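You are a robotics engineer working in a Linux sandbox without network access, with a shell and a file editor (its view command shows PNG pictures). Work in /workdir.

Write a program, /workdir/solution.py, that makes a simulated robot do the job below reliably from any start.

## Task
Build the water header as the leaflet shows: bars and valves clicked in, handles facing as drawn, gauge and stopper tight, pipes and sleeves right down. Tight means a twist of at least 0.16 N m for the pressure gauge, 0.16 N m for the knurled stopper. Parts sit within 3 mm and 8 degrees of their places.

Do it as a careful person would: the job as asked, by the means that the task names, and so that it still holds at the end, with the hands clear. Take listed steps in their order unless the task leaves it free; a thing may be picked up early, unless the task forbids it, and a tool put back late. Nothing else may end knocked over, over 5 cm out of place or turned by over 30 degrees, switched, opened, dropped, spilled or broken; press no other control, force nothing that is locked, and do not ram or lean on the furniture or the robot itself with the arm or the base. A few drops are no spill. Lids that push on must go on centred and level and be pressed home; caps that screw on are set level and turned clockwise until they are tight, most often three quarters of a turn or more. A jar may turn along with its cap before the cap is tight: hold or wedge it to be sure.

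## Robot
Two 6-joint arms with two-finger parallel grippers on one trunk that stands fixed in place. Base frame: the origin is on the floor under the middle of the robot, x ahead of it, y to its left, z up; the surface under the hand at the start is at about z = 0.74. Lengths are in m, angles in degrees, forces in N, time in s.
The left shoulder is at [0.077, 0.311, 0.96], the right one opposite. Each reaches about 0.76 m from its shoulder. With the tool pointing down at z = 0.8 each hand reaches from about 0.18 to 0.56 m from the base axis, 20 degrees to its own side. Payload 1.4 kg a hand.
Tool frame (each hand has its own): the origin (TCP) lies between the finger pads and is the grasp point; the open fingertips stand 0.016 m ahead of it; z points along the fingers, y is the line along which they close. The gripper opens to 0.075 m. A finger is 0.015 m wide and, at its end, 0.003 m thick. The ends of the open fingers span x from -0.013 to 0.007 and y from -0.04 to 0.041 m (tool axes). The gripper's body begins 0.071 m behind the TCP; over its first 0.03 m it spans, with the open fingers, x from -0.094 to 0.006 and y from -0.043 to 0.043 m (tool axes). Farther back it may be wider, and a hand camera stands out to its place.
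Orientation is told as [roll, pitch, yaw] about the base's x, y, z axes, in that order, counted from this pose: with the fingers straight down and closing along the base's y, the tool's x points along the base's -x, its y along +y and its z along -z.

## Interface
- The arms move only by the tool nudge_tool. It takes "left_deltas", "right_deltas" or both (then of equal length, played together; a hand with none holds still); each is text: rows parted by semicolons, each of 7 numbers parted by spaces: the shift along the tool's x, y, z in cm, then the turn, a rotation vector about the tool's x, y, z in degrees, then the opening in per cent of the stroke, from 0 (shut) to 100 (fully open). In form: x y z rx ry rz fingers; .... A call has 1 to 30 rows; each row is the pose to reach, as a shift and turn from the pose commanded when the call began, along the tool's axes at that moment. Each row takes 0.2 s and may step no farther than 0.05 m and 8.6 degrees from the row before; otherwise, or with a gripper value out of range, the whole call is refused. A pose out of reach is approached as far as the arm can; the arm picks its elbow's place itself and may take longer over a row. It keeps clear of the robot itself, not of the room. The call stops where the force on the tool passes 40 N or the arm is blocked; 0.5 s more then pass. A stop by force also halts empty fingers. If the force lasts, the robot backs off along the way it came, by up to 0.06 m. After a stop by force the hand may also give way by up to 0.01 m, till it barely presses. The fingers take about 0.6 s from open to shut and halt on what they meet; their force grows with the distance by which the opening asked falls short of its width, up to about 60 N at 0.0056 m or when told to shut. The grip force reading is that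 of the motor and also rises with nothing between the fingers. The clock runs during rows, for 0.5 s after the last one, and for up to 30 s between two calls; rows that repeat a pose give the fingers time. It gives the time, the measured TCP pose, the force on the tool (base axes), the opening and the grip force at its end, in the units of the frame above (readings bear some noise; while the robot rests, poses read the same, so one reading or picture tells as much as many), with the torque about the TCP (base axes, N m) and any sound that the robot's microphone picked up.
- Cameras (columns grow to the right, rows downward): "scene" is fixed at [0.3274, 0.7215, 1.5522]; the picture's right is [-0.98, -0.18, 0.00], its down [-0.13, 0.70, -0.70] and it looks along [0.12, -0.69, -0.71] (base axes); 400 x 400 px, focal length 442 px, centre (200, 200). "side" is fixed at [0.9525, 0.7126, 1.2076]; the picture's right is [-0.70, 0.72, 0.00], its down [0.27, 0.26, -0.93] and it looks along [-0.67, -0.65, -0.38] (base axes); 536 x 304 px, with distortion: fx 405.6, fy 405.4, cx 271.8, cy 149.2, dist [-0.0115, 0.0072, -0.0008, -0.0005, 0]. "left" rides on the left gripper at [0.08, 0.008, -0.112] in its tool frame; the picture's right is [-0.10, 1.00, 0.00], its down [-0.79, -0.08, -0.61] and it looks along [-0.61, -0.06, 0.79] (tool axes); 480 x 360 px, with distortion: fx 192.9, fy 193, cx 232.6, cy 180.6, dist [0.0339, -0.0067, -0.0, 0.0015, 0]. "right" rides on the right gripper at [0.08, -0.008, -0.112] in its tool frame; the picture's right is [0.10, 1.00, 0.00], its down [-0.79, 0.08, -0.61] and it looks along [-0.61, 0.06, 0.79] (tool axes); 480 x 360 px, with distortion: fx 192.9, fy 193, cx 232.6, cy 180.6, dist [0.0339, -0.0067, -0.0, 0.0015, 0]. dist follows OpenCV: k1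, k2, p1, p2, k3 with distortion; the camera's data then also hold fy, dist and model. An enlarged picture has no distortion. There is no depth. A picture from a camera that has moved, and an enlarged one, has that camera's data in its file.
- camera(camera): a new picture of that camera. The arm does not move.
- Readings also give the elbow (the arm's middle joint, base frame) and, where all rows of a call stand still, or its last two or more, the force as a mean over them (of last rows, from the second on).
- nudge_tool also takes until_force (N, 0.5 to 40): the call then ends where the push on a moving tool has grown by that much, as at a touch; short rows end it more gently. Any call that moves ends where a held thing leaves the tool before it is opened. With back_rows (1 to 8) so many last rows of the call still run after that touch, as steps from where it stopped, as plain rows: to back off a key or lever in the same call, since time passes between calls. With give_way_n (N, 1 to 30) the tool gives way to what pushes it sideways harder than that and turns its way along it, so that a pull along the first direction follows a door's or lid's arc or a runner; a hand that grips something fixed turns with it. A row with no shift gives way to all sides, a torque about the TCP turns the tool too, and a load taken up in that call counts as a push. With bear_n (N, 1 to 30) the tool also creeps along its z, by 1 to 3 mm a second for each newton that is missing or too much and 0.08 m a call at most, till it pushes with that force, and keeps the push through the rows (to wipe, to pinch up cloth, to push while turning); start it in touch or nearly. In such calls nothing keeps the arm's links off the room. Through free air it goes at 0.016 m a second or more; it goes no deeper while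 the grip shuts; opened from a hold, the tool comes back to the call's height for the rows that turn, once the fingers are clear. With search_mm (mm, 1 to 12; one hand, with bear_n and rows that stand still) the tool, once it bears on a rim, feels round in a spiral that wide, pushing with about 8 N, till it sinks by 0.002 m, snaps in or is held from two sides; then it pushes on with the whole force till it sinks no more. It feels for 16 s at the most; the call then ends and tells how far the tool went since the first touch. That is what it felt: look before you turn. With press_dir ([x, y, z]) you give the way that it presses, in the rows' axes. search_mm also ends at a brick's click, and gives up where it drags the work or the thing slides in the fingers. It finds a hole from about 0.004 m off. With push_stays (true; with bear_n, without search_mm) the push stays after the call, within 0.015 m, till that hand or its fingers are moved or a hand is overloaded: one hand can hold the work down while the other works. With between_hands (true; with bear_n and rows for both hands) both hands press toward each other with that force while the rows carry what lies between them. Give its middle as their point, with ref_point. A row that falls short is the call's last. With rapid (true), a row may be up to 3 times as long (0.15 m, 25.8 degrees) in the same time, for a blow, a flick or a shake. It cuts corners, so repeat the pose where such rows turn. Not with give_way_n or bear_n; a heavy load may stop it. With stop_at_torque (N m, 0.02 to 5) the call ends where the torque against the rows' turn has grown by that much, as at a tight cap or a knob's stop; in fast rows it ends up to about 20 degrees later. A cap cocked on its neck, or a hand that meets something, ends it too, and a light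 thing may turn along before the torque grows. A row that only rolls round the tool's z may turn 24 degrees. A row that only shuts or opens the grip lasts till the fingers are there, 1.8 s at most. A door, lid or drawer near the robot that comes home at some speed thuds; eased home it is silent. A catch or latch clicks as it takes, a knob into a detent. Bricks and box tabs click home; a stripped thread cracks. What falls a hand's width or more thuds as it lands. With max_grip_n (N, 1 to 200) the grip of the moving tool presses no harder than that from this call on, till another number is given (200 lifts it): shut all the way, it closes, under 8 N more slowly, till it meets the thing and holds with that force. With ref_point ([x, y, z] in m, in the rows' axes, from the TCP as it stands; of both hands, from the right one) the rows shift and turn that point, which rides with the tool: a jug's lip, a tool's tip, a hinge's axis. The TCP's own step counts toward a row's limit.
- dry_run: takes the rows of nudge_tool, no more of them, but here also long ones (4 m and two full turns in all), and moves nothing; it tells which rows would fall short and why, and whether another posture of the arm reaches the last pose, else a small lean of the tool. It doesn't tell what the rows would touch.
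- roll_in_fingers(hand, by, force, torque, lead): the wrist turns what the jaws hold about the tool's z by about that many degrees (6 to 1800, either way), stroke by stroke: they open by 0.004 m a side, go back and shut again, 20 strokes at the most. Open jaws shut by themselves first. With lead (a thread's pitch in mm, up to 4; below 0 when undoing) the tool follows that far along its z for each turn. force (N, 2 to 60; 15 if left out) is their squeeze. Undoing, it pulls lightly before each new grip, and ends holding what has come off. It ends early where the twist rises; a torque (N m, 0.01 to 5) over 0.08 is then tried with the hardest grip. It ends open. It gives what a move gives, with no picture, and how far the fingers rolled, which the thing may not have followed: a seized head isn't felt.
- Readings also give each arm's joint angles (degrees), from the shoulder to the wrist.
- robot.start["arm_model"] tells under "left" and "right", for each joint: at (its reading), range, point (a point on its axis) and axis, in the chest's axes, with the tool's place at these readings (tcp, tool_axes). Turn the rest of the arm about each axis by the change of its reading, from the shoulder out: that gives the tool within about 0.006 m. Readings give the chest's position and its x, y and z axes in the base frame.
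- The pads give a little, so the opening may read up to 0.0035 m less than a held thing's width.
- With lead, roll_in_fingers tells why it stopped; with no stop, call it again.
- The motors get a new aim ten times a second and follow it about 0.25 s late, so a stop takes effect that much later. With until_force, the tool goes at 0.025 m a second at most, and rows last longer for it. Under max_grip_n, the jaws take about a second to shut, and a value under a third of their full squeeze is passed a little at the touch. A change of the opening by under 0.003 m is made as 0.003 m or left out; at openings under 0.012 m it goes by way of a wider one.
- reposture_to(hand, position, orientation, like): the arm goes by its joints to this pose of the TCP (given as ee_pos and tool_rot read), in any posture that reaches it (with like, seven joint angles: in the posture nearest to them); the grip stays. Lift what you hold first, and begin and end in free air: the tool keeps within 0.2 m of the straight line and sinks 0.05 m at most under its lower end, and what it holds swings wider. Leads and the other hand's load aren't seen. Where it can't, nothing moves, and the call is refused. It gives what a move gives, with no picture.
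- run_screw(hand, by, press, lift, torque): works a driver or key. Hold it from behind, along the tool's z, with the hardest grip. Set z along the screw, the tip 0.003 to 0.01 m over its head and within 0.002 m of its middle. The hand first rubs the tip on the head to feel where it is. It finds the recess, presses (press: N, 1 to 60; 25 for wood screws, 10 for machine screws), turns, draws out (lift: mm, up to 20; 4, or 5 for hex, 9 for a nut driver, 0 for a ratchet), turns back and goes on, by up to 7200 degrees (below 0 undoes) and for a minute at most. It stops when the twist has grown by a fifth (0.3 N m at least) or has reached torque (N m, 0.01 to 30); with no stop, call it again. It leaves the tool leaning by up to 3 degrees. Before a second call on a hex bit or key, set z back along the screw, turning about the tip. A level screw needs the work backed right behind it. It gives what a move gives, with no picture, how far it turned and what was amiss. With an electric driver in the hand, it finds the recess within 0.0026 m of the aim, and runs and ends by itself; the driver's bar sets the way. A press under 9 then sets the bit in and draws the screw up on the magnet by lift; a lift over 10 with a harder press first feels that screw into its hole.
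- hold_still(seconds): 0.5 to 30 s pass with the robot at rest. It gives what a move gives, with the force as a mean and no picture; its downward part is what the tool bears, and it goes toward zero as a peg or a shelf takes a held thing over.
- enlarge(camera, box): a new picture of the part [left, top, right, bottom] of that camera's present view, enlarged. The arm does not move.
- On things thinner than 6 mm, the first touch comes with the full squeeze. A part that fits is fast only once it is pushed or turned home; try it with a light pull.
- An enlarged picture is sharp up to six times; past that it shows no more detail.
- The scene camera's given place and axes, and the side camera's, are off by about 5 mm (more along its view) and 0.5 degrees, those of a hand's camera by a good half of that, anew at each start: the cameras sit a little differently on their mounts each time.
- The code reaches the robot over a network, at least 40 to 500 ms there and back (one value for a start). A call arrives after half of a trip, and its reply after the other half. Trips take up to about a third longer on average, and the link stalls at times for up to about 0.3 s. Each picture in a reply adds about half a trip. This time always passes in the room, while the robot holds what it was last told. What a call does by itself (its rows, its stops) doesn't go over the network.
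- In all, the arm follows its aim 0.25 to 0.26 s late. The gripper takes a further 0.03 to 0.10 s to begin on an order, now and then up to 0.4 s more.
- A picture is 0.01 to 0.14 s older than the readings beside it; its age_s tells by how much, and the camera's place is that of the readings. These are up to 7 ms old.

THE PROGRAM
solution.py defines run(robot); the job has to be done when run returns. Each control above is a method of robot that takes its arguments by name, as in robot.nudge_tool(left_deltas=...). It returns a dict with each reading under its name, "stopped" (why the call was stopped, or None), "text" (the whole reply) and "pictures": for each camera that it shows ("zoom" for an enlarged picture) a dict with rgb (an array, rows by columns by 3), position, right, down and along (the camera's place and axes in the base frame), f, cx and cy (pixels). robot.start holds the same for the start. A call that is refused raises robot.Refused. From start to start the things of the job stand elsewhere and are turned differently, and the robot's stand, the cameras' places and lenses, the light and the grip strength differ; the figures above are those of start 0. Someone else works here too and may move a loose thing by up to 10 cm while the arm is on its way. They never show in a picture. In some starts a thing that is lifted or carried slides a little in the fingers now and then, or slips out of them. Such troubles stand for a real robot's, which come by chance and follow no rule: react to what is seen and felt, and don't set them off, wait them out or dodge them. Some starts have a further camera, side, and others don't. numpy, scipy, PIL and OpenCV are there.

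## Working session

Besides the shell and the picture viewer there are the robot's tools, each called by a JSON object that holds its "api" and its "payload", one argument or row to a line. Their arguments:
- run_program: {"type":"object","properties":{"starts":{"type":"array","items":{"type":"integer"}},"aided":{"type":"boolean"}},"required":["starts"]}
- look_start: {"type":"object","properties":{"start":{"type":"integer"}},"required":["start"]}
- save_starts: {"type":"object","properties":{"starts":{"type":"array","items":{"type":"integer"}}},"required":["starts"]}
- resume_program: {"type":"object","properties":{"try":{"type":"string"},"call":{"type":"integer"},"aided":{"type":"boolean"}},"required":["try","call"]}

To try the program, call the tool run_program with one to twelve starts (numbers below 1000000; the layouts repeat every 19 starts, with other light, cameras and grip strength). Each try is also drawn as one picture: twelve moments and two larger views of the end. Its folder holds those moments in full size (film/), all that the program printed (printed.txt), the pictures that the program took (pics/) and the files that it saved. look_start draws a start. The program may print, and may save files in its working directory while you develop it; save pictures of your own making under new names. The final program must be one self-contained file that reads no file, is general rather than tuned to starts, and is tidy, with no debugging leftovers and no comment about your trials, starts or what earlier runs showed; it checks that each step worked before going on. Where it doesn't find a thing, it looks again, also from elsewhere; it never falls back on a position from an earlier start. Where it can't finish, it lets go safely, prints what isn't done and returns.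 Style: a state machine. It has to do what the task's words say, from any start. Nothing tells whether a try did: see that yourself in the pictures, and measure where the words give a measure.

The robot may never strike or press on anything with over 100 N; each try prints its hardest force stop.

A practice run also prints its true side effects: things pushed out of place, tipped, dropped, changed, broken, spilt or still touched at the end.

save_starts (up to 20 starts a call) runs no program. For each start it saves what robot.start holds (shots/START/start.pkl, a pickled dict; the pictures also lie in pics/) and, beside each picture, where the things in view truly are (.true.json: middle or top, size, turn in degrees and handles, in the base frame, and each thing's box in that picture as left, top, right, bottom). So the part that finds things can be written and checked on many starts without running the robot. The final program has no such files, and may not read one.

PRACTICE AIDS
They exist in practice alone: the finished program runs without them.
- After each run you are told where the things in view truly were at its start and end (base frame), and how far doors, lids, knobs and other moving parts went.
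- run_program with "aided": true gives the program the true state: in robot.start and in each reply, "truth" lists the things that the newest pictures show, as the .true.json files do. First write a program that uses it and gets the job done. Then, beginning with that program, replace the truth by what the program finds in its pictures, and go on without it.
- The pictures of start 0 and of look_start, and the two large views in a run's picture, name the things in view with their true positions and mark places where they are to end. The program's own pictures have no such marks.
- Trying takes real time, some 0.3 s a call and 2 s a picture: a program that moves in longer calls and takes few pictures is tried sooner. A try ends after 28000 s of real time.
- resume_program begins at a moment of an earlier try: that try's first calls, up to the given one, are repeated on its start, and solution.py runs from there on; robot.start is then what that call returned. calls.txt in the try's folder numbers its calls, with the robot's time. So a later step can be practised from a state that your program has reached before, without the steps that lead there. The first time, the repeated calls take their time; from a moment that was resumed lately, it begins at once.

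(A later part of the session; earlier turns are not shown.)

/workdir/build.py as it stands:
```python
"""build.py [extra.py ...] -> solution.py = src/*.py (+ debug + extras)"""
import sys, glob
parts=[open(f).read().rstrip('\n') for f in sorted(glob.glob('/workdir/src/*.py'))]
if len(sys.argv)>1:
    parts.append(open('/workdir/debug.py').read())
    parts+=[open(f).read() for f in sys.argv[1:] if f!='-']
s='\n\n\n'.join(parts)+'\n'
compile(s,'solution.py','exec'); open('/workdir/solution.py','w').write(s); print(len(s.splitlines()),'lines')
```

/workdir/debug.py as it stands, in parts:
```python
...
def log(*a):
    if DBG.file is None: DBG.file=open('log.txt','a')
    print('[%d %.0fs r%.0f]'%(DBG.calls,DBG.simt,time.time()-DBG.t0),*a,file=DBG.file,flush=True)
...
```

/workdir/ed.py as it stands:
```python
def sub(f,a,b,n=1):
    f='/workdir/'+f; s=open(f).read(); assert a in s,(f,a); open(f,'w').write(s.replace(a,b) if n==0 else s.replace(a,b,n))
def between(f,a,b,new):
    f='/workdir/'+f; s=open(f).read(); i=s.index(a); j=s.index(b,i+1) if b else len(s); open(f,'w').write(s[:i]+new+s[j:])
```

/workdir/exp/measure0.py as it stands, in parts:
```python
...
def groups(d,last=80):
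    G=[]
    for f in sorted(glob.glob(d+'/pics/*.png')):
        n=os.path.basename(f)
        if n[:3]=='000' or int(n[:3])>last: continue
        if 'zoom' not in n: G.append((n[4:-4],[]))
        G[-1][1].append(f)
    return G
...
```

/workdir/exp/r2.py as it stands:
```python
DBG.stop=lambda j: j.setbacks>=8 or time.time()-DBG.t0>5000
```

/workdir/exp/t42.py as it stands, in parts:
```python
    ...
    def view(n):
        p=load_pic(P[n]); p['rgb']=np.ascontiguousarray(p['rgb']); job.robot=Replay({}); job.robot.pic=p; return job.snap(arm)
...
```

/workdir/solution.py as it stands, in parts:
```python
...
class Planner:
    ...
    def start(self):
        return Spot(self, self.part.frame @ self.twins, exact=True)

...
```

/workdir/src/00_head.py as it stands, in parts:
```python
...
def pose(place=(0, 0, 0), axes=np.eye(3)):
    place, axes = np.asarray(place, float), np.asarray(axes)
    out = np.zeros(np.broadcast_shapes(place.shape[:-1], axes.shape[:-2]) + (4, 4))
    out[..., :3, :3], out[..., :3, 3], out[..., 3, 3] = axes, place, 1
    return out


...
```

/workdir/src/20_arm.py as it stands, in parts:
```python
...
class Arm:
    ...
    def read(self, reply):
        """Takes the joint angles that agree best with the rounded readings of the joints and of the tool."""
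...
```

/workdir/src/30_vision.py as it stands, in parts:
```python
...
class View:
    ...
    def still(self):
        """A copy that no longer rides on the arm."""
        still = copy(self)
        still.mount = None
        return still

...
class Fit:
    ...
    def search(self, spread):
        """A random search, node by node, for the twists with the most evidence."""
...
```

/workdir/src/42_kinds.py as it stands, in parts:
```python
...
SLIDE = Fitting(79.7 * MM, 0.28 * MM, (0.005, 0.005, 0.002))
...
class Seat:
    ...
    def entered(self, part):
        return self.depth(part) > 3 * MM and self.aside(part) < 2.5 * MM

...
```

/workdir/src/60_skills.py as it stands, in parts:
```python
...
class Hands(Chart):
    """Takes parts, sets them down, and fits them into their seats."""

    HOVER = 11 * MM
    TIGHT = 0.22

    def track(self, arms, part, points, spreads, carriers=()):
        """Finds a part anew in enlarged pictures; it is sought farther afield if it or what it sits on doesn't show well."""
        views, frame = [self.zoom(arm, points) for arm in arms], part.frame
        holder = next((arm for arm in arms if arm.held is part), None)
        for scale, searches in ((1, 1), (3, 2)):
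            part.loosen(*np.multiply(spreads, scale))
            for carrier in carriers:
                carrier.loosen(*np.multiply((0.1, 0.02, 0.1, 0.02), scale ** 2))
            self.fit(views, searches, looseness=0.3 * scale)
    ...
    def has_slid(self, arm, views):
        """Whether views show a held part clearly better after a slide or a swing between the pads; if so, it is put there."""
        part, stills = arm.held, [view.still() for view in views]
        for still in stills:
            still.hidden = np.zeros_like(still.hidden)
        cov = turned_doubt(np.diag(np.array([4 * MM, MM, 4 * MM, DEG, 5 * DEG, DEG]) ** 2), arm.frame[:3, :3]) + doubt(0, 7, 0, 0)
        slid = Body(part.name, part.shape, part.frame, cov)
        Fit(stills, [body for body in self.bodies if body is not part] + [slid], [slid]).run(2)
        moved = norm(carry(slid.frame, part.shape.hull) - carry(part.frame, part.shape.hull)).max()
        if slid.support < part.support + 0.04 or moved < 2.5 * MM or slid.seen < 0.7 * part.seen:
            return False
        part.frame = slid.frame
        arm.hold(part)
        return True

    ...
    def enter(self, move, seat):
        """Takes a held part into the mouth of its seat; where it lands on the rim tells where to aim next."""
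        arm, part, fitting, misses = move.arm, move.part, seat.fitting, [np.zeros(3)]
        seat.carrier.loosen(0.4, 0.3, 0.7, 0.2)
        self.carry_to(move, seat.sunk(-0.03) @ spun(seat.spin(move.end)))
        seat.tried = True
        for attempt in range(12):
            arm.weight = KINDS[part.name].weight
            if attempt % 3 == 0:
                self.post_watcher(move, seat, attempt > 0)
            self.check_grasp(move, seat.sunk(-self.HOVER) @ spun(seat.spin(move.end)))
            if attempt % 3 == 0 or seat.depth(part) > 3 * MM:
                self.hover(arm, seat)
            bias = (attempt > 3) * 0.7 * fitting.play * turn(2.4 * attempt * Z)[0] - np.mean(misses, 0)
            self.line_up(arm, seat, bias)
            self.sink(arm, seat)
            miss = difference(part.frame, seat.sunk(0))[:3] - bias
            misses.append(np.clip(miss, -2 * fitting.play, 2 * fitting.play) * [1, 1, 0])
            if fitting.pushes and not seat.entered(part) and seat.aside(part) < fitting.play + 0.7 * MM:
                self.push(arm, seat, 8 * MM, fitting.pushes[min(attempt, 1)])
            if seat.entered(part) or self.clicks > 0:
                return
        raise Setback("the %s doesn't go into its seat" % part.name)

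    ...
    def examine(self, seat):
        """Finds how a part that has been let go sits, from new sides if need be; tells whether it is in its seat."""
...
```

```bash
cd /workdir; ./P 059_start516 1170 1242 170 | tail -32; ls runs/059_start516/fit | awk -F_ '$1>=1195 && $1<=1278' | tr '\n' ' '; cat tmp/crop.py | head -30
```

```text
1173 call hold_still right {'seconds': 0.5} F [-6.6, -2.8, -2.5] w 0.0456 | 
1174 watch sup 0.67/0.92 xy 2.3 3.3 depth -33.9 rot 0.6 2.0 0.0 land 2.41 3.47
1177 watch sup 0.54/0.89 xy 2.8 2.5 depth -12.8 rot -1.3 -1.4 0.0 land 2.76 2.49
1182 watch sup 0.47/0.89 xy -0.2 0.5 depth -11.8 rot -1.1 -1.1 0.0 land -0.42 0.70
1188 watch sup 0.51/0.90 xy -0.6 -0.4 depth -12.1 rot -1.7 -0.9 0.0 land -0.82 -0.14
1192 watch sup 0.52/0.89 xy 0.7 -0.4 depth -14.0 rot -1.5 -1.2 -0.0 land 0.40 -0.22
1198 watch sup 0.57/0.89 xy 0.9 0.3 depth -14.8 rot -1.0 -1.5 0.0 land 0.68 0.55
1203 watch sup 0.55/0.90 xy -0.2 -0.9 depth -14.8 rot -1.9 -0.9 -0.0 land -0.54 -0.61
1206 watch sup 0.55/0.89 xy 0.3 -0.1 depth -14.9 rot -1.4 -1.2 0.0 land 0.01 0.15
1207 swing 2.5 F [-5.9 2. -1.2]
1209 watch sup 0.59/0.82 xy -0.6 0.3 depth 15.3 rot -0.1 1.7 0.0 
1209 FASTEN
1215 examine True sleeve sup 0.07 seen 255 xy 0.3 0.1 depth 80.2 rot -0.4 -0.5 -0.0 filled True over [0. 0.]
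1215 PICK sleeve(358 -387 764 t1) right cost 2.7 w19 at [353. -381.5 774.6] az -45 tilt 39 -> at [454.3 112.6 928.3] az 41 tilt 40 seat risk 2.2
1220 track sleeve sup 0.73 seen 135 [-0.9 0.6 0.7] mm [-0.3 -0.5 -0.1] deg
1222 track sleeve sup 0.62 seen 123 [-0.3 0.3 0.2] mm [0.1 -0.1 0. ] deg
1224 close_in True [0. -0.5 0.3] mm [-0.1 0.2 -0.2] deg
1224 approach off [0. -0.5 0.3] mm [-0.1 0.2 -0.2] deg part moved [-0.8 0.8 0.6] mm [-0.9 -0.9 -0.1] deg
1225 clasp width 18.7 want 19.1
1228 SLID sleeve [1.2 0. 4.3] mm [1.1 16.3 -1.3] deg
1228 track sleeve sup 0.72 seen 114 in hand [1.1 -0.1 4.3] mm [1.7 16.3 -2.4] deg
1232 call hold_still right {'seconds': 0.5} F [0.3, 0.5, 2.4] w 0.0187 | 
1233 SLID sleeve [-1.2 0.8 8.1] mm [0.9 15.8 -1.5] deg
1233 track sleeve sup 0.83 seen 108 in hand [-1.5 0.9 8.6] mm [0.7 15.9 -1.2] deg
1238 watch sup 0.31/0.91 xy -2.9 6.4 depth -29.6 rot 5.4 -0.8 0.0 land -1.37 5.84
1241 watch sup 0.33/0.92 xy 0.2 3.6 depth -13.3 rot -0.5 1.1 -0.0 land 0.90 2.63
1198_0.jpg 1198_1.jpg 1203_0.jpg 1203_1.jpg 1206_0.jpg 1206_1.jpg 1209_0.jpg 1209_1.jpg 1215_0.jpg 1215_1.jpg 1219_0.jpg 1220_0.jpg 1222_0.jpg 1228_0.jpg 1230_0.jpg 1233_0.jpg 1236_0.jpg 1238_0.jpg 1238_1.jpg 1241_0.jpg 1241_1.jpg 1247_0.jpg 1247_1.jpg 1253_0.jpg 1253_1.jpg 1256_0.jpg 1256_1.jpg 1262_0.jpg 1262_1.jpg 1265_0.jpg 1265_1.jpg 1271_0.jpg 1271_1.jpg 1273_0.jpg 1277_0.jpg 1277_1.jpg exec(open('/workdir/dev.py').read())
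run,a,b=sys.argv[1],int(sys.argv[2]),int(sys.argv[3]); P=np.array(list(map(float,sys.argv[4:7]))); ims=[]
for f in sorted(glob.glob('/workdir/runs/%s/pics/*.png'%run),key=lambda f:int(f.split('/')[-1].split('_')[0])):
    n=int(f.split('/')[-1].split('_')[0])
    if not a<=n<=b or 'scene' in f or 'side' in f: continue
    v=View(load_pic(f)); p,d=v.project(P)
    if d>.05 and v.holds(p,0):
        r=.08*v.f/d; s=200/(2*r); M=np.array([[s,0,100-s*p[0]],[0,s,100-s*p[1]]])
        im=cv2.warpAffine(np.clip(v.rgb[...,::-1],0,255).astype('u1'),M,(200,200),flags=cv2.INTER_CUBIC)[::-1,::-1].copy(); cv2.putText(im,'%s %.2f'%(f.split('/')[-1][:-4],d),(3,12),0,.4,(255,255,0)); ims.append(im)
print(len(ims)); sheet(ims[:21],7)
```

```bash
cd /workdir; cat > tmp/fm.py <<'EOF'
import sys, cv2, numpy as np
run=sys.argv[1]; ims=[]
for n in sys.argv[2:]:
    im=cv2.imread('/workdir/runs/%s/fit/%s.jpg'%(run,n)); im=cv2.resize(im,(400,300))[::-1,::-1].copy(); cv2.putText(im,n,(3,14),0,.5,(255,255,0)); ims.append(im)
while len(ims)%4: ims.append(0*ims[0])
cv2.imwrite('/workdir/tmp/m.png',np.vstack([np.hstack(ims[i:i+4]) for i in range(0,len(ims),4)]))
EOF
python tmp/fm.py 059_start516 1228_0 1233_0 1238_0 1238_1 1241_0 1241_1 1262_0 1262_1 1265_0 1265_1 1271_0 1271_1 && echo ok
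```

```text
ok
```

View /workdir/tmp/m.png

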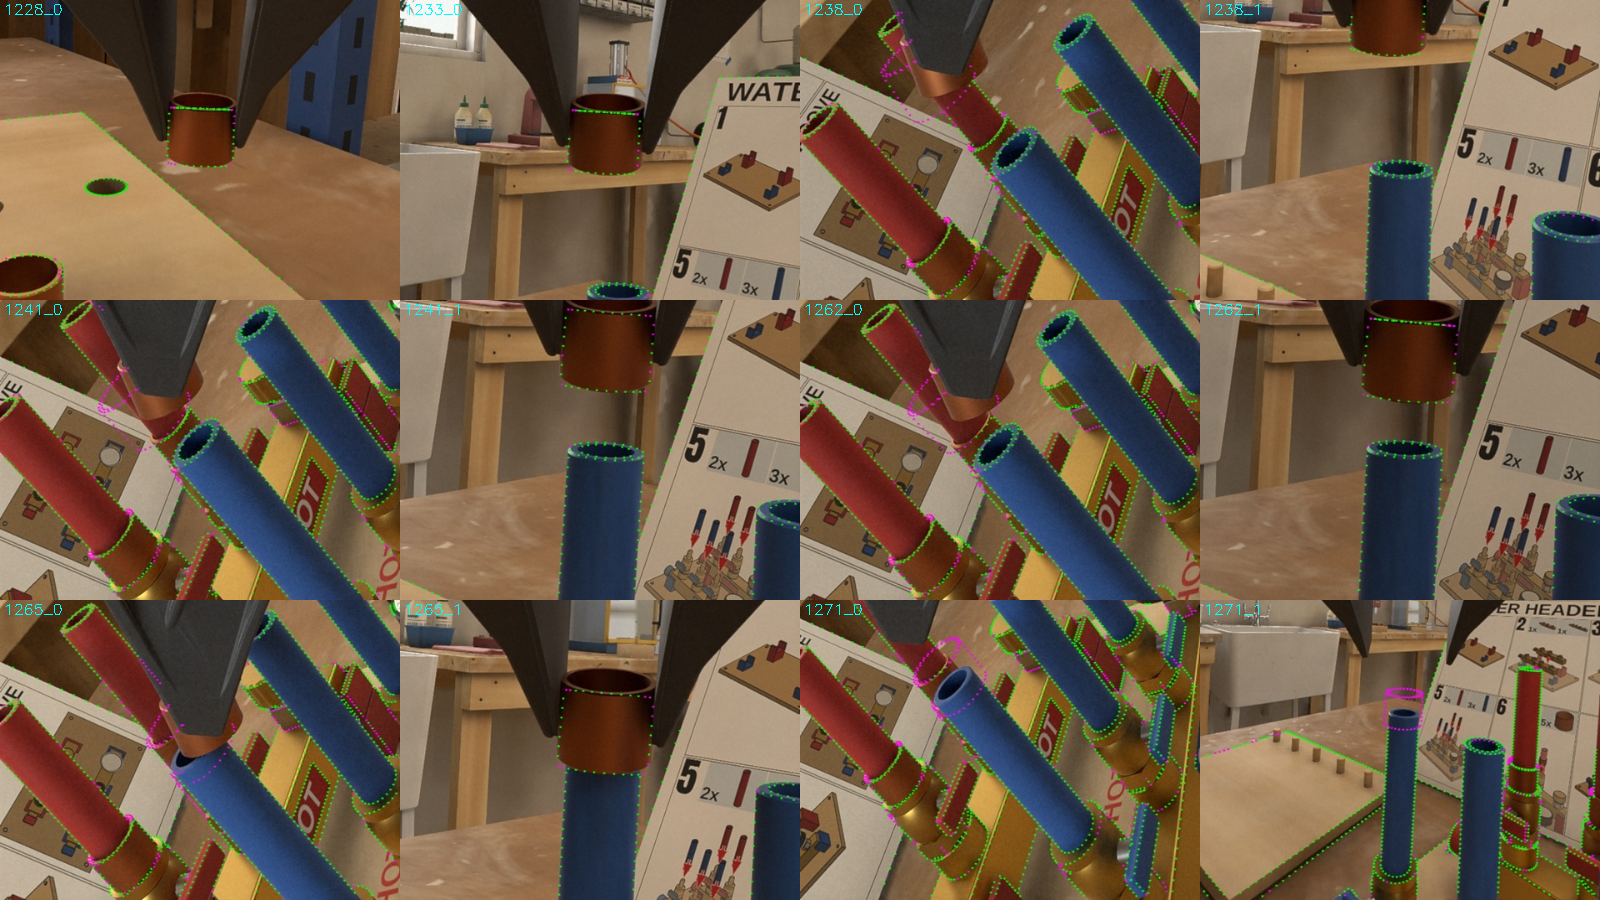

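```bash
cd /workdir; cat > tmp/slid.py <<'EOF'
import glob,re
for f in sorted(glob.glob('runs/05[689]_start*/log.txt')):
    L=open(f).read().splitlines()
    for i,l in enumerate(L):
        if ' SLID ' in l:
            nxt=[x for x in L[i+1:i+14] if ' watch sup' in x or 'SETBACK' in x or ' examine' in x or ' PICK' in x][:1]
            tr=[x for x in L[i+1:i+3] if ' track ' in x][:1]
            sup=re.search(r'sup (\S+) seen (\d+)',tr[0]).groups() if tr else ''
            s=re.sub(r'\s+',' ',l); n=re.sub(r'\s+',' ',nxt[0]) if nxt else ''
            s=s[s.index('SLID')+5:]; call=l.split()[0]
            k=re.search(r'(watch sup \S+|SETBACK.*|examine.{20}|PICK.{10})',n)
            print(f[5:8],f[14:17],call,s,sup,'|',k.group(1) if k else '')
EOF
python tmp/slid.py > tmp/slid.txt; wc -l tmp/slid.txt; grep sleeve tmp/slid.txt | cut -c1-150; grep -v sleeve tmp/slid.txt | awk '{print $4,$5}' | sed 's/ \[.*//' | sort | uniq -c; sed -n '/^class Fit/,/^class [A-Z]/p' src/30_vision.py
```

```text
63 tmp/slid.txt
056 409 [1080 sleeve [-2.4 1.1 7.4] mm [ 0.1 15.7 -0.1] deg ('0.67', '107') | watch sup 0.34/0.90
056 409 [1085 sleeve [1.5 0.1 1.8] mm [-0.2 20.9 0.7] deg  | watch sup 0.34/0.90
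056 410 [1074 sleeve [-1.6 -0.3 6. ] mm [-0.2 10.6 0.3] deg ('0.61', '114') | watch sup 0.70/0.87
056 410 [1081 sleeve [-1.4 0.1 2.5] mm [ 0.4 0.5 -0.7] deg  | watch sup 0.70/0.87
056 410 [1195 sleeve [0.8 0.3 1.5] mm [ 0.2 10.6 -0.2] deg ('0.65', '63') | watch sup 0.61/0.86
056 410 [1203 sleeve [ 0.1 0.2 -0.3] mm [ 0.4 1.3 -0.6] deg  | watch sup 0.61/0.86
056 414 [1315 sleeve [-2.2 -0.1 1.3] mm [ 0.1 7. -0. ] deg ('0.75', '63') | watch sup 0.69/0.90
056 414 [1325 sleeve [-3.1 -0.2 0.4] mm [ 0.8 -1.3 -0.7] deg  | watch sup 0.69/0.90
056 416 [1414 sleeve [-1. -0.2 6.3] mm [ 0.2 14.9 -0.2] deg ('0.66', '114') | watch sup 0.75/0.89
056 416 [1420 sleeve [-0.9 -0. 1.4] mm [ 0.6 0.5 -0.2] deg  | watch sup 0.75/0.89
056 417 [1248 sleeve [-1.7 0.5 5.7] mm [ 0.6 14.9 -0.7] deg ('0.67', '106') | watch sup 0.66/0.91
056 417 [1255 sleeve [-1.3 -0.1 0.5] mm [ 0.3 1. -0.9] deg  | watch sup 0.66/0.91
056 418 [1229 sleeve [-2.4 0.4 4.3] mm [ 0. 14.7 -0.1] deg ('0.62', '114') | watch sup 0.72/0.91
056 418 [1234 sleeve [-2.1 0.1 -0.6] mm [-0.2 1.6 -0.2] deg  | watch sup 0.72/0.91
058 500 [1465 sleeve [-2.3 0.3 1.9] mm [0.2 2.2 0.3] deg  | watch sup 0.61/0.91
058 502 [1288 sleeve [-0.8 -0.4 2.8] mm [ 0.6 9.6 -0.7] deg ('0.66', '115') | watch sup 0.72/0.77
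058 502 [1293 sleeve [-1.1 -0.5 0.9] mm [ 1. 0.7 -1.3] deg  | watch sup 0.72/0.77
058 503 [1302 sleeve [-1.2 -0. 3.7] mm [-0.2 9.9 0.2] deg ('0.74', '114') | watch sup 0.73/0.91
058 503 [1307 sleeve [-1.3 0.2 0.8] mm [ 0.2 0.1 -0.3] deg  | watch sup 0.73/0.91
058 505 [1217 sleeve [-3.2 -0.3 7.2] mm [ 0.3 13.5 -0.3] deg ('0.64', '114') | watch sup 0.22/0.91
058 507 [1234 sleeve [-1.4 -0. 2.7] mm [-0.3 9.3 0.3] deg ('0.66', '63') | watch sup 0.65/0.88
058 509 [1395 sleeve [-0.2 -0.1 1.9] mm [ 0.9 -0. -0.7] deg  | watch sup 0.47/0.82
058 509 [1453 sleeve [ 1.2 -0.1 0.5] mm [ 0.7 10.6 -0.8] deg ('0.64', '116') | watch sup 0.68/0.80
058 509 [1458 sleeve [-0.4 -0.1 0.4] mm [ 0.4 0.6 -0.1] deg  | watch sup 0.68/0.80
059 510 [1351 sleeve [ 2.2 -0.1 2.8] mm [ 0.9 9.8 -1. ] deg ('0.81', '63') | watch sup 0.58/0.89
059 510 [1439 sleeve [-2.7 -0.3 0.6] mm [ 0.7 -0.3 -0.8] deg  | watch sup 0.61/0.91
059 510 [1475 sleeve [ 3.5 -0. -7.6] mm [ 1. -1.3 -0.6] deg ('0.40', '132') | watch sup 0.48/0.95
059 510 [1486 sleeve [-0.8 0.1 -1.1] mm [ 2.3 -6.8 -1.3] deg  | watch sup 0.48/0.95
059 511 [1149 sleeve [-1. 0.2 6. ] mm [-0.3 14.4 0.4] deg ('0.77', '116') | watch sup 0.75/0.81
059 511 [1411 sleeve [-1.1 0.9 5.5] mm [ 0.5 14.3 -0.6] deg ('0.75', '105') | watch sup 0.78/0.88
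059 511 [1418 sleeve [-0.7 0.1 1.1] mm [ 0.5 2.1 -0.7] deg  | watch sup 0.78/0.88
059 514 [1369 sleeve [-2.3 1.1 4.7] mm [-0.2 9. 0.4] deg ('0.84', '102') | watch sup 0.58/0.89
059 514 [1428 sleeve [-2.1 1. 5.4] mm [ 0.3 14.2 -0.3] deg ('0.75', '114') | watch sup 0.74/0.94
059 514 [1435 sleeve [-0.8 0.2 0.2] mm [0.1 3.3 0.1] deg  | watch sup 0.74/0.94
059 515 [1266 sleeve [0.3 0. 3.4] mm [ 0.3 9.1 -0.4] deg ('0.72', '63') | watch sup 0.71/0.85
059 516 [1228 sleeve [1.2 0. 4.3] mm [ 1.1 16.3 -1.3] deg ('0.72', '114') | watch sup 0.31/0.91
059 516 [1233 sleeve [-1.2 0.8 8.1] mm [ 0.9 15.8 -1.5] deg ('0.83', '108') | watch sup 0.31/0.91
059 516 [1352 sleeve [0.6 0.3 3.6] mm [-0. 15.6 0.1] deg ('0.71', '63') | watch sup 0.75/0.96
059 516 [1357 sleeve [0.3 0.1 0.3] mm [-0.3 2.9 0.1] deg  | watch sup 0.75/0.96
059 517 [1493 sleeve [-2.8 0.1 3.8] mm [ 0.8 13.7 -0.8] deg ('0.62', '63') | watch sup 0.60/0.90
059 517 [1498 sleeve [-3.1 -0. 0.6] mm [ 0.5 1.2 -0.5] deg  | watch sup 0.60/0.90
059 517 [1521 sleeve [-3.7 0.1 2.2] mm [-0. 3.9 -0.2] deg  | watch sup 0.43/0.88
      1 blue pipe
      1 blue valve
      6 cold bar
      3 red pipe
      3 red valve
      7 stopper
class Fit:
    """Moves the camera mounts and the bodies, as far as their covariances allow, onto the edges seen."""

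    def __init__(self, views, bodies, wanted=None):
        self.views, self.bodies = views, bodies
        self.wanted = np.array([wanted is None or b in wanted for b in bodies])
        nodes = [v.mount for v in views] + [b for b, w in zip(bodies, self.wanted) if w and self.in_sight(b)]
        self.nodes = [n for n in dict.fromkeys(nodes) if n is not None and n.cov is not None]
        self.slots = {n: slice(6 * i, 6 * i + 6) for i, n in enumerate(self.nodes)}
        self.prior = np.zeros((6 * len(self.nodes),) * 2)
        for node, slot in self.slots.items():
            self.prior[slot, slot] = np.linalg.inv(node.cov)
        self.moved = np.zeros(len(self.prior))
        self.cov = np.linalg.inv(self.prior)

    def in_sight(self, body):
        for view in self.views:
            pixel, depth = view.project(body.middle)
            if view.holds(pixel, -1.5 * view.f * body.shape.size / depth):
                return True
        return False

    def run(self, searches=1, rounds=2):
        for i in range(searches):
            self.observe(self.cov * 0.2 ** i, 2.6)
            self.apply(self.settle(self.search(0.45 ** i), (1.6, 1.2)))
        for i in range(rounds):
            self.observe(self.cov, 0)
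            self.apply(self.settle(0 * self.moved, (3, 2, 1.5, 1.5) if i == 0 else (2, 1.5, 1.3)))
        return self

    @property
    def weakest(self):
        """The least support that any of the views gives to the things at rest."""
        resting = np.array([body.holder is None for body in self.bodies])
        lengths = [outline.length * resting[outline.owner] for outline in self.outlines]
        return min((outline.share @ length + 0.05) / (length.sum() + 0.1) for outline, length in zip(self.outlines, lengths))

    def commit(self):
        """Keeps what was learnt as the bodies' new covariances."""
        for node, slot in self.slots.items():
            node.cov = self.posterior[slot, slot] + 0.02 * (node.cov - self.posterior[slot, slot])
        return self

    def observe(self, cov, sigmas):
        scene = Scene(self.bodies)
        self.outlines = [Outline(view, scene, self.wanted) for view in self.views]
        self.slopes = [self.slope(outline) for outline in self.outlines]
        for outline, slope in zip(self.outlines, self.slopes):
            outline.measure(sigmas * np.sqrt(np.maximum((slope @ cov * slope).sum(1), 0)))

    def slope(self, outline):
        """How far each edge point moves across itself for each twist of each node."""
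        out = np.zeros((len(outline.points), len(self.moved)))
        for node, slot in self.slots.items():
            rides = np.array([b is node or b.holder is node for b in self.bodies], float)
            sign = (rides - (outline.view.mount is node))[outline.owner]
            rows = np.nonzero(sign)[0]
            pull = outline.pull[rows] * sign[rows, None]
            out[rows, slot] = np.c_[pull, np.cross(outline.points[rows] - node.middle, pull)]
        return out

    def search(self, spread):
        """A random search, node by node, for the twists with the most evidence."""
        slope = np.vstack([s / o.step[:, None] for s, o in zip(self.slopes, self.outlines)]).astype(np.float32)
        profiles = [np.vstack([o.profile(width) for o in self.outlines]) for width in (2.0, 1.0)]
        twist, last = 0 * self.moved, profiles[0].shape[1] - 1
        for node, slot in self.slots.items():
            rows = np.nonzero(slope[:, slot].any(1))[0]
            stride = 1 + len(rows) // 500
            rows = rows[::stride]
            base = slope[rows] @ twist + last / 2 + 0.5
            root, best = np.linalg.cholesky(node.cov) * spread, np.zeros((1, 6))
            for size, count, profile in ((1.1, 700, 0), (0.4, 300, 0), (0.2, 200, 1), (0.1, 200, 1)):
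                tries = np.vstack([best, best[RNG.integers(len(best), size=count)]
                                   + size * RNG.normal(size=(count, 6)) @ root.T])
                cells = np.clip(base + tries.astype(np.float32) @ slope[rows, slot].T, 0, last).astype(int)
                gain = profiles[profile][rows, cells].sum(1) * stride / (4 * MM)
                total = tries + self.moved[slot]
                best = tries[np.argsort(0.3 * (total @ self.prior[slot, slot] * total).sum(1) - gain)[:8]]
            twist[slot] = best[0]
        return twist

    def settle(self, twist, widths):
        for width in widths:
            matrix, vector = self.prior.copy(), -self.prior @ self.moved
            found, length = np.zeros((2, len(self.bodies)))
            for outline, slope in zip(self.outlines, self.slopes):
                offset, outline.share = outline.match(slope @ twist, width * outline.step + 0.15 * MM * outline.scale)
                noise = (0.4 * outline.step) ** 2 + 0.3 ** 2 + (0.2 * MM * outline.scale) ** 2
                weight = outline.share * outline.length / (8 * MM) / noise
                matrix += slope.T * weight @ slope
                vector += slope.T @ (weight * offset)
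                found += np.bincount(outline.owner, outline.share * outline.length, len(found))
                length += np.bincount(outline.owner, outline.length, len(found))
            twist = np.linalg.solve(matrix, vector)
        self.posterior = np.linalg.inv(matrix)
        for i in np.nonzero(self.wanted)[0]:
            self.bodies[i].seen, self.bodies[i].support = length[i], found[i] / (length[i] + 1e-9)
        return twist

    def apply(self, twist):
        self.moved += twist
        for node, slot in reversed(self.slots.items()):
            motion = twist_about(twist[slot], node.middle)
            riders = [b for b in self.bodies if b.holder is node] + [v for v in self.views if v.mount is node]
            for thing in [node] + riders:
                thing.frame = motion @ thing.frame
```

```bash
cd /workdir; grep -v sleeve tmp/slid.txt | cut -c1-150; grep -n "SLID" debug.py; ./P 059_start514 204 217 170; ./P 059_start510 1462 1535 150 | grep -v "watch sup" | tail -22
```

```text
056 412 [189 cold bar [-2.8 0.3 3.6] mm [-0. -8. 0.3] deg ('0.66', '789') | PICK cold bar(
056 412 [283 cold bar [-10.1 2.1 2.3] mm [ -4.7 -23.6 0.1] deg  | watch sup 0.72/0.70
056 412 [638 stopper [-2.4 0.4 6.6] mm [-0.5 3. 0.6] deg ('0.58', '115') | watch sup 0.66/0.67
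056 412 [648 stopper [-2. 0.2 4.2] mm [-0.1 -1.4 0.2] deg  | watch sup 0.66/0.67
056 412 [876 red valve [ 6.7 0.5 14.1] mm [-2.3 -3.6 -2.9] deg ('0.77', '227') | watch sup 0.71/0.73
056 412 [990 red pipe [ 1.4 -0.4 0.7] mm [ 0. 5.4 -0. ] deg ('0.74', '221') | watch sup 0.86/0.79
056 416 [121 cold bar [-3.8 -0.3 1.9] mm [ -0.2 -10.5 -0.3] deg ('0.58', '906') | SETBACK the cold bar doesn't show where it should
056 417 [251 stopper [2.7 0.1 5.7] mm [ 0.1 9.3 -0. ] deg ('0.69', '134') | watch sup 0.72/0.55
056 417 [259 stopper [ 1.3 -0.1 5.7] mm [ 0.2 0.4 -0.6] deg  | watch sup 0.72/0.55
058 500 [219 cold bar [-4.5 -2.5 4.6] mm [ 0.3 -7.3 -0.4] deg ('0.64', '792') | PICK cold bar(
058 500 [1095 red pipe [-0.7 0.6 0.1] mm [-0.5 -0.6 0.3] deg ('0.68', '209') | watch sup 0.89/0.56
058 502 [172 cold bar [-2.5 0.5 3.1] mm [ 0.9 -10.5 0.8] deg ('0.64', '927') | PICK cold bar(
058 502 [276 stopper [-1.6 -0. 0.9] mm [-0. 6.8 0. ] deg ('0.71', '113') | watch sup 0.72/0.51
058 503 [690 red valve [ 3. 0.8 -0.7] mm [-1.5 2.3 -0.8] deg ('0.61', '76') | PICK red valve
058 506 [245 stopper [1.5 0.3 2.6] mm [ 0.1 5.1 -0. ] deg ('0.70', '115') | watch sup 0.64/0.69
058 507 [265 cold bar [-4.4 -0.3 5.6] mm [ 0. -7.6 -0.2] deg ('0.65', '745') | PICK cold bar(
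059 513 [324 stopper [ 1.5 -0.3 -3.6] mm [ 1.2 1.9 -0.7] deg ('0.73', '120') | SETBACK the stopper has slipped from the hand
059 515 [960 blue valve [-2.8 1.3 4.9] mm [-1.4 -0.1 -0.4] deg ('0.62', '77') | PICK blue valv
059 515 [1069 red pipe [-1.4 -0.1 1.4] mm [-0.2 3.1 0.2] deg ('0.70', '220') | watch sup 0.94/0.77
059 515 [1207 blue pipe [ 0.1 -0.3 1.6] mm [ 0. 3.2 -0. ] deg ('0.75', '217') | watch sup 0.85/0.70
059 518 [530 red valve [ 4.5 -0.1 2.7] mm [-1.2 3.9 -0. ] deg ('0.54', '115') | PICK red valve
101:wrap_(Hands,'has_slid',lambda s,r,a,v:r and log('  SLID',a.held.name,fmt(difference(inverse(a.grasp),inverse(s.move.grip)))))
204 examine True hot bar sup 0.62 seen 1553 xy -0.2 0.1 depth 18.5 rot -0.2 0.7 -0.1 filled True over [0. 0.]
204 PICK cold bar(350 249 754 t90) left cost 8.2 w24 at [354.8 281.6 763.3] az -159 tilt 10 -> at [346.4 -65. 783.3] az -0 tilt 60 bench risk 0.6
209 track cold bar sup 0.68 seen 870 [0.4 0.4 -0.4] mm [0.5 -1.5 -0.1] deg
211 track cold bar sup 0.74 seen 747 [-0.6 -1. 0.4] mm [-0.6 3. 0.4] deg
212 close_in True [0.1 -0.7 0.1] mm [1.2 -3. -0. ] deg
212 approach off [0.1 -0.7 0.1] mm [1.2 -3. -0. ] deg part moved [0.1 -0.6 -0.5] mm [-0.2 0.6 0.3] deg
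213 clasp width 24.1 want 24.1
216 track cold bar sup 0.81 seen 749 in hand [0.3 0. -1.6] mm [0.1 4. -0.1] deg
216 *** SETBACK the cold bar has slid too far in the fingers
1467 track sleeve sup 0.50 seen 113 [0.6 -0.4 -0.2] mm [0.5 -2.6 -0.6] deg
1470 track sleeve sup 0.34 seen 103 [0.4 -0.5 -0.3] mm [-0.6 -0.9 -0.2] deg
1471 close_in True [-1. 0.2 -0.4] mm [1.2 1.3 -0.6] deg
1471 approach off [-1. 0.2 -0.4] mm [1.2 1.3 -0.6] deg part moved [2.7 -3. -0.4] mm [0.5 -3.2 -1. ] deg
1472 clasp width 18.2 want 19.1
1475 SLID sleeve [3.5 -0. -7.6] mm [1. -1.3 -0.6] deg
1475 track sleeve sup 0.40 seen 132 in hand [3.6 -0.1 -7.8] mm [1.4 -1.6 -0.8] deg
1479 call hold_still right {'seconds': 0.5} F [7.3, 8.8, 3.1] w 0.0182 | 
1481 track sleeve sup 0.41 seen 132 in hand [2.8 -0. -6.6] mm [2.9 -3.8 -1.7] deg
1486 SLID sleeve [-0.8 0.1 -1.1] mm [2.3 -6.8 -1.3] deg
1509 swing -0.8 F [3.6 4.3 2.2]
1532 swing 2.8 F [-1.2 -1.4 2.2]
1534 *** SETBACK the sleeve has slid too far in the fingers
```

```bash
cd /workdir; sed -n '/^class Outline/,/^class Fit/p' src/30_vision.py; grep -n "def fit\b" -A42 src/45_cell.py | head -90
```

```text
class Outline:
    """The edges that a scene should show in a view, and the evidence across each of them."""

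    STEPS = 14

    def __init__(self, view, scene, wanted):
        self.view, self.scene = view, scene
        rows = [np.zeros((0, 8))]
        pixels, depth = view.project(scene.centre)
        shown = view.holds(pixels, -(2 * view.f * scene.reach / depth)[:, None])
        for i in np.nonzero(shown & (scene.crisp > 0) & wanted[scene.owner])[0]:
            rows.append(self.candidates(i))
        rows = np.vstack(rows)
        pixels, depth = view.project(rows[:, :3])
        along = (view.project(rows[:, :3] + 1e-4 * rows[:, 3:6])[0] - pixels) * (depth / view.f / 1e-4)[:, None]
        keep = view.holds(pixels, 4) & (depth > 0.04) & (norm(along) > 0.3)
        if view.mount is None:
            keep &= view.shows(pixels)
        rows, pixels, depth, along = rows[keep], pixels[keep], depth[keep], along[keep]
        solid, scale = rows[:, 6].astype(int), view.f / depth
        across = unit(along) @ [[0, 1], [-1, 0]]
        side = np.maximum(1.0, 0.6 * MM * scale)
        one, two = (scene.cast(view.eye, view.rays(pixels + s * side[:, None] * across)) for s in (-1, 1))
        front = norm(rows[:, :3] - view.eye) - 2 * MM - 3 * side / scale
        keep = (one[1] == solid) | (two[1] == solid)
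        for hit in (one, two):
            keep &= (hit[1] == solid) | (hit[0] > front)
        step = abs(one[0] - two[0]) > 4 * MM + 6 * side / scale
        keep &= (one[2] != two[2]) | step | ((one[3] * two[3]).sum(1) < 0.7)
        self.points, self.pixels, self.across = rows[keep, :3], pixels[keep], across[keep]
        self.solid, self.scale, self.owner = solid[keep], scale[keep], scene.owner[solid[keep]]
        self.materials = np.c_[one[2], two[2]][keep]
        self.own = np.c_[one[1] == solid, two[1] == solid][keep]
        plain = (self.materials[:, 0] == self.materials[:, 1]) & (scene.bore[self.solid] == 0)
        self.length = (rows[:, 7] * np.minimum(norm(along), 1))[keep] * scene.crisp[self.solid]
        self.length *= np.where(plain, 0.35, 1)
        slope = ((self.pixels - view.centre) * self.across).sum(1) / view.f
        self.pull = (np.c_[self.across, -slope] * self.scale[:, None]) @ view.frame[:3, :3].T

    def candidates(self, i):
        """Rows of point, direction, solid and length for the edges of a solid that face the camera."""
        solid, frame = self.scene.solids[i], self.scene.frame[i]
        eye = (self.view.eye - frame[:3, 3]) @ frame[:3, :3]
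        stride = int(np.clip(max(3.5 * norm(eye) / self.view.f, solid.reach / 25) / MM, 2, 9))
        edges = solid.edges[stride // 2::stride]
        sight = eye - edges[:, :3]
        edges = edges[((sight * edges[:, 6:9]).sum(1) > 0) | ((sight * edges[:, 9:]).sum(1) > 0), :6]
        if 0 < solid.radius < norm(eye[:2]):
            count = int(2 * solid.half[2] / (stride * MM))
            levels = np.outer((np.arange(count) - (count - 1) / 2) * stride * MM, Z)
            for sign in (-1, 1):
                angle = np.arctan2(eye[1], eye[0]) + sign * np.arccos(solid.radius / norm(eye[:2]))
                line = levels + solid.radius * np.array([np.cos(angle), np.sin(angle), 0])
                edges = np.vstack([edges, np.c_[line, np.tile(Z, (count, 1))]])
        return np.c_[carry(frame, edges[:, :3]), edges[:, 3:] @ frame[:3, :3].T,
                     np.tile([i, stride * MM], (len(edges), 1))]

    def measure(self, reach):
        """Looks for edges up to reach (pixels, for each point) to both sides."""
        view, n = self.view, self.STEPS
        self.step = np.clip(reach / (n - 4), np.maximum(0.6, 0.2 * MM * self.scale), None)
        self.evidence = self.offsets = np.zeros((len(self.points), 2 * n - 5))
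        if not len(self.points):
            return
        line = self.pixels[:, None] + (np.arange(-n, n + 1) * self.step[:, None])[..., None] * self.across[:, None]
        aside = (self.across @ [[0, 1], [-1, 0]] * np.maximum(1.2, 0.6 * MM * self.scale)[:, None])[:, None]
        lanes = view.sample(np.array([line - aside, line, line + aside]), 0.45 * np.median(self.step) + 0.2)
        colours = sum(lanes) / 3
        level = colours[:, 1:-1].mean(-1) + 25
        slope = norm(colours[:, 2:] - colours[:, :-2])
        drift = norm(lanes[2] - lanes[0])[:, 1:-1] * (self.step[:, None] / norm(aside))
        left, middle, right = slope[:, 1:-3], slope[:, 2:-2], slope[:, 3:-1]
        contrast = (np.maximum(slope - 1.2 * drift, 0) / level)[:, 2:-2]
        peak = (middle >= left) & (middle > right)
        cells = view.likeness(colours)
        before, after = cells[:, :-6], cells[:, 6:]
        first, second = self.materials[:, :1], self.materials[:, 1:]
        floor = np.where(self.own, 0.15, 0.5)
        fits = (np.maximum(LIKENESS[before, first], floor[:, :1]) * np.maximum(LIKENESS[after, second], floor[:, 1:]))
        spills = np.maximum(LIKENESS[after, first] - LIKENESS[after, second],
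                            LIKENESS[before, second] - LIKENESS[before, first])
        self.evidence = peak * contrast ** 2 / (contrast ** 2 + 0.07 ** 2) * fits * (1 - 0.7 * np.clip(spills, 0, 1))
        fine = np.clip((left - right) / (2 * (left - 2 * middle + right) - 1e-6), -0.5, 0.5)
        self.offsets = (np.arange(3 - n, n - 2) + fine) * self.step[:, None]

    def match(self, shift, width):
        """For edges shifted by so many pixels: where their evidence lies, and how much there is."""
        weights = self.evidence * np.exp(-0.5 * ((self.offsets - shift[:, None]) / width[:, None]) ** 2)
        sharp = weights ** 2
        best = weights.max(1, initial=0)
        return (sharp * self.offsets).sum(1) / (sharp.sum(1) + 1e-12), best * 1.25 / (best + 0.25)

    def profile(self, width):
        """Evidence as a function of the shift in steps, widened for a coarse search."""
        n = self.evidence.shape[1]
        kernel = np.exp(-0.5 * ((np.arange(-2, n + 2)[:, None] - np.arange(n)) / width) ** 2)
        kernel[[0, -1]] = 0
        return (self.evidence[:, None] * kernel).max(2, initial=0) * self.length[:, None]


class Fit:
244:    def fit(self, views, searches=1, looseness=0.3):
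245-        """Fits the hands and the things to views; if one of these suits poorly, the hands are sought farther afield."""
246-        before = self.memory()
247-        first = self.fit_once(views, searches, looseness).weakest
248-        if first < 0.45:
249-            after = self.memory()
250-            self.remember(before)
251-            if self.fit_once(views, 3, 3.0).weakest < max(first + 0.1, 0.42):
252-                self.remember(after)
253-        self.aim_views(views)
254-
255-    @staticmethod
256-    def aim_views(views):
257-        for view in views:
258-            view.frame = view.arm.frame @ view.arm.camera
259-
260-    def fit_once(self, views, searches, looseness):
261-        before = [(arm.palm.middle, arm.frame) for arm in self.arms]
262-        for arm in self.arms:
263-            arm.model.loosen(looseness)
264-            arm.palm.cov = arm.model.doubt(arm.q)
265-        self.aim_views(views)
266-        fit = Fit(views, self.bodies, self.things).run(searches).commit()
267-        for arm, (middle, frame) in zip(self.arms, before):
268-            if arm.palm in fit.slots:
269-                if arm.held:
270-                    arm.hold(arm.held)
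271-                arm.model.learn(arm.q, np.r_[arm.palm.middle - middle, difference(arm.frame, frame)[3:]], arm.palm.cov)
272-                arm.arrange(arm.model.frame(arm.q))
273-        return fit
274-
275-    def zoom(self, arm, points):
276-        """An enlarged picture of some points, or a plain one if they aren't in view."""
277-        lens = copy(arm.lens)
278-        lens.frame = arm.frame @ arm.camera
279-        return self.snap(arm, lens.box_round(points))
280-
281-    def look(self, arm, searches=1):
282-        view = self.snap(arm)
283-        self.fit([view], searches)
284-        return view
285-
286-    @staticmethod
```

```bash
cd /workdir; cat > tmp/slid2.py <<'EOF'
import glob,re,numpy as np
hand=[];last=[];first=[]
for f in sorted(glob.glob('runs/05[689]_start*/log.txt')):
    L=open(f).read().splitlines(); cur=None; w=None; n=0; slid=False
    for i,l in enumerate(L):
        m=re.search(r' PICK (\w+)',l)
        if m: cur=m.group(1); w=None; n=0; slid=False; call=l.split()[0]
        if cur!='sleeve': continue
        if 'SLID' in l: slid=True
        m=re.search(r'track sleeve sup (\S+) seen (\d+) in hand',l)
        if m and not slid: hand.append(float(m.group(1)))
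        m=re.search(r'watch sup (\S+)/\S+ xy +(\S+) +(\S+) depth (\S+)',l)
        if m:
            w=tuple(map(float,m.groups())); n+=1
            if n==1: first.append((w[0],slid,f[5:17],call))
        if 'FASTEN' in l and w:
            ex=[x for x in L[i:i+12] if 'examine' in x][:1]
            last.append((w[0],round(np.hypot(w[1],w[2]),1),w[3],n,slid,'True' in ex[0] if ex else None,f[5:17],call))
print(len(hand),np.percentile(hand,[0,2,5,10,25,50,75,95]))
print(len(last),np.percentile([x[0] for x in last],[0,2,5,10,25,50,75,95]),np.percentile([x[1] for x in last],[50,75,90,95,99,100]))
for x in sorted(last)[:10]: print(x)
print([x for x in last if x[5] is not True]); print([x for x in last if x[1]>1.5])
print(sorted(first)[:12])
print('watches: slid',np.mean([x[3] for x in last if x[4]]),'else',np.mean([x[3] for x in last if not x[4]]))
EOF
python tmp/slid2.py; grep -n "reversible" src/1*.py; cat tmp/c1.py
```

```text
287 [0.38   0.4572 0.47   0.49   0.53   0.62   0.715  0.82  ]
148 [0.38  0.46  0.48  0.497 0.54  0.59  0.65  0.72 ] [0.6   0.8   0.9   1.065 1.506 2.3  ]
(0.38, np.float64(2.3), 4.1, 7, True, False, '059_start516', '[1215')
(0.45, np.float64(0.5), 6.4, 10, True, True, '059_start514', '[1413')
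(0.46, np.float64(0.0), 4.0, 6, True, True, '058_start502', '[1268')
(0.46, np.float64(0.5), 5.9, 7, True, True, '056_start418', '[1211')
(0.47, np.float64(0.3), 7.2, 8, True, True, '058_start509', '[1437')
(0.47, np.float64(0.4), 9.6, 6, False, True, '058_start501', '[1291')
(0.47, np.float64(1.1), 14.3, 5, True, True, '059_start510', '[1416')
(0.48, np.float64(0.3), 5.4, 13, True, True, '059_start517', '[1471')
(0.48, np.float64(0.3), 5.7, 5, False, True, '058_start508', '[1168')
(0.48, np.float64(0.5), 6.9, 6, False, True, '058_start503', '[1128')
[(0.38, np.float64(2.3), 4.1, 7, True, False, '059_start516', '[1215')]
[(0.54, np.float64(1.6), 8.6, 6, True, True, '056_start410', '[1184'), (0.38, np.float64(2.3), 4.1, 7, True, False, '059_start516', '[1215')]
[(0.22, True, '058_start505', '[1199'), (0.31, True, '059_start516', '[1215'), (0.34, True, '056_start409', '[1064'), (0.39, False, '056_start301', '[1491'), (0.46, False, '058_start501', '[1464'), (0.48, False, '059_start510', '[1597'), (0.48, True, '059_start510', '[1461'), (0.49, False, '059_start517', '[1394'), (0.51, False, '056_start301', '[1276'), (0.52, False, '056_start410', '[1473'), (0.53, False, '056_start411', '[1360'), (0.54, False, '058_start506', '[1112')]
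watches: slid 6.7272727272727275 else 6.5476190476190474
src/10_solids.py:108:        self.reversible = self.round and len(solids) == 1
exec(open('/workdir/dev.py').read())
dbg=open('/workdir/debug.py').read(); exec(dbg[dbg.index('def _named'):dbg.index('def checkpoint')])
def ck(f):
    names=_named()
    class U(pickle.Unpickler):
        def persistent_load(s,k): return None if k=='robot' else names[k]
    return U(open(f,'rb')).load()[0]
```

```bash
cd /workdir; cat > tmp/e.py <<'EOF'
from ed import sub
f='src/60_skills.py'
sub(f,'''    TIGHT = 0.22
''','''    TIGHT = 0.22
    TRUSTED = 0.42
''')
sub(f,'''        """Whether views show a held part clearly better after a slide or a swing between the pads; if so, it is put there."""
        part, stills = arm.held, [view.still() for view in views]
''','''        """Whether views show a held part clearly better after a slide or a swing between the pads; if so, it is put there.

        A tube with its rim edge on suits a single view too well, so one view can't overrule a tube's trusted pose.
        """
        part, stills = arm.held, [view.still() for view in views]
        if part.shape.reversible and len(views) == 1 and part.support > self.TRUSTED:
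            return False
''')
sub(f,'''        """Takes a held part into the mouth of its seat; where it lands on the rim tells where to aim next."""
''','''        """Takes a held part into the mouth of its seat; where it lands on the rim tells where to aim next.

        A ring that is let go beside its pipe would fall, so it must be seen clearly to be on it.
        """
''')
sub(f,'''            if seat.entered(part) or self.clicks > 0:
                return
''','''            if self.clicks > 0 or (seat.entered(part) and (fitting is not SLIDE or part.support > self.TRUSTED)):
                return
''')
EOF
PYTHONPATH=. python tmp/e.py; awk 'length > 130 {print FILENAME": "FNR": "length}' src/*; python build.py; python tmp/unused.py; sed -n '/def travel/,/^    def [a-z]*(/p' src/45_cell.py | head -40; sed -n '/^class Router/,$p' src/40_plan.py
```

```text
3084 lines
once: []
attr stored never loaded: []
longest line 130 lines 3084
['            print("setback:", setback)', '        print("not done: " + ", ".join(undone) if undone else "the header is built")']
    def travel(self, arm, frame):
        """Moves the hand to a frame by a way that keeps clear of everything; the hold on a load is checked later."""
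        goal = arm.model.joints(frame)
        for _ in range(2):
            path = Router(arm, self.obstacles(arm)).route(arm.q, goal) if slack(goal) > -DEG else None
            if path is None:
                raise Setback("no free way for the %s arm" % arm.hand)
            self.follow(arm, path)
            if "left the tool" not in self.text and self.stopped != "out of reach":
                break
        if self.stopped:
            raise Setback("the %s arm was stopped on its way" % arm.hand)

    def park(self, arm):
class Router:
    """Finds a path of joint readings that keeps an arm and its load clear of a scene."""

    ROOM = 22 * MM

    def __init__(self, arm, scene):
        self.arm, self.scene, self.load = arm, scene, arm.load()
        self.opening = max(arm.width, arm.opening)

    def room(self, path):
        return clearances(self.arm, self.arm.model.frame(path), self.opening, self.scene, self.load)

    def raised(self, q, height, way=Z):
        """The farthest of a few poses straight above q, or along another way, that is within reach."""
        frames = shifted(self.arm.model.frame(q), np.outer([1, 0.7, 0.4], height * way))
        return next((p for p in self.arm.model.joints(frames) if slack(p) > 2 * DEG), q)

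    def way_out(self, q, roomiest):
        """A way between upward and back along the fingers, or the roomiest of some ways to any side."""
        frame, share = self.arm.model.frame(q), RNG.random()
        if not roomiest:
            return share * Z - (1 - share) * frame[:3, 2]
        ways = unit(RNG.normal(size=(12, 3)))
        return ways[clearances(self.arm, shifted(frame, 12 * MM * ways), self.opening, self.scene, self.load).argmax()]

    def leg(self, a, b):
        frames = tool_frame(self.arm.hand, np.linspace(a, b, 9))
        steps = difference(frames[1:], frames[:-1])
        length = np.maximum(norm(steps[:, :3]), 0.3 * norm(steps[:, 3:])).sum()
        return np.linspace(a, b, int(length / 0.011) + 2)[1:]

    def candidates(self, start, goal):
        yield []
        for first, second in ((0.04, 0.04), (0.09, 0.04), (0.04, 0.09), (0.1, 0.1), (0.17, 0.17)):
            yield [self.raised(start, first), self.raised(goal, second)]
        for i in range(180):
            ends = [self.raised(q, RNG.uniform(0.02, 0.12), self.way_out(q, i >= 120)) for q in (start, goal)]
            middle = np.mean(ends, 0) - np.array([0, 15, 0, 0, 0, 0]) * DEG + RNG.normal(size=6) * (8 + i % 60 / 2) * DEG
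            if slack(middle) > 3 * DEG and middle[1] > -20 * DEG and self.arm.model.frame(middle)[2, 3] < 1.25:
                yield [ends[0], middle, ends[1]]

    def route(self, start, goal):
        ends = self.room(np.array([start, goal]))
        best, least = None, 12 * MM
        for stops in self.candidates(start, goal):
            stops = [start] + stops + [goal]
            path = np.vstack([self.leg(a, b) for a, b in zip(stops, stops[1:])])
            index = np.arange(len(path))
            needed = np.minimum(self.ROOM, np.minimum(ends[0] + 2 * MM * index, ends[1] + 2 * MM * index[::-1]) - MM)
            room = self.room(path)
            lack = (needed - room).max()
            if lack < least and (room > np.minimum(needed, 8 * MM) - 2 * MM).all():
                best, least = self.thinned(path, room), lack
            if least <= 0:
                break
        return best

    @staticmethod
    def thinned(path, room):
        """Fewer, longer rows where there is room; short ones near things and at the end."""
        chosen = [len(path) - 1]
        while chosen[-1] > 0:
            near = room[max(chosen[-1] - 6, 0):chosen[-1] + 4].min()
            chosen.append(max(chosen[-1] - int(np.clip(near / (7 * MM), 1, min(4, len(chosen)))), 0))
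        return path[chosen[::-1]]
```

```bash
cd /workdir; python - <<'EOF'
import ast,re,tokenize,io
s=open('solution.py').read()
txt=[(n.body[0].lineno,ast.get_docstring(n)) for n in ast.walk(ast.parse(s)) if isinstance(n,(ast.FunctionDef,ast.ClassDef,ast.Module)) and ast.get_docstring(n)]
txt+=[(t.start[0],t.string) for t in tokenize.generate_tokens(io.StringIO(s).readline) if t.type==tokenize.COMMENT]
for n,t in sorted(txt):
    if re.search(r'\b(starts?|trials?|runs?|practice|debug|earlier|tries|layouts?|truth|TODO|measured|tested)\b',t,re.I): print(n,t[:200].replace('\n',' '))
print([l for l in s.splitlines() if re.search(r'\bopen\(|pickle|imwrite|imread|truth|np\.load|np\.save|time\.',l)])
print(len(s),'chars')
EOF
mkdir -p bak/060; cp src/* bak/060/; cp solution.py bak/060_solution.py; python build.py exp/r2.py
```

```text
38 Rows in runs no longer than a size, so that the arrays made from them stay small.
741 Joint aims that make the dragging joints follow a path of readings; a joint that starts gets a kick.
1692 An arm takes a part, thought of as being at the frame start, by a grip, and brings it to the frame end.  stand is the frame in which the part comes to rest on the bench; it is None if the move ends in
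['        """Makes a part fast; one that had to be drawn out again is entered anew, but not time after time."""']
155924 chars
3227 lines
```

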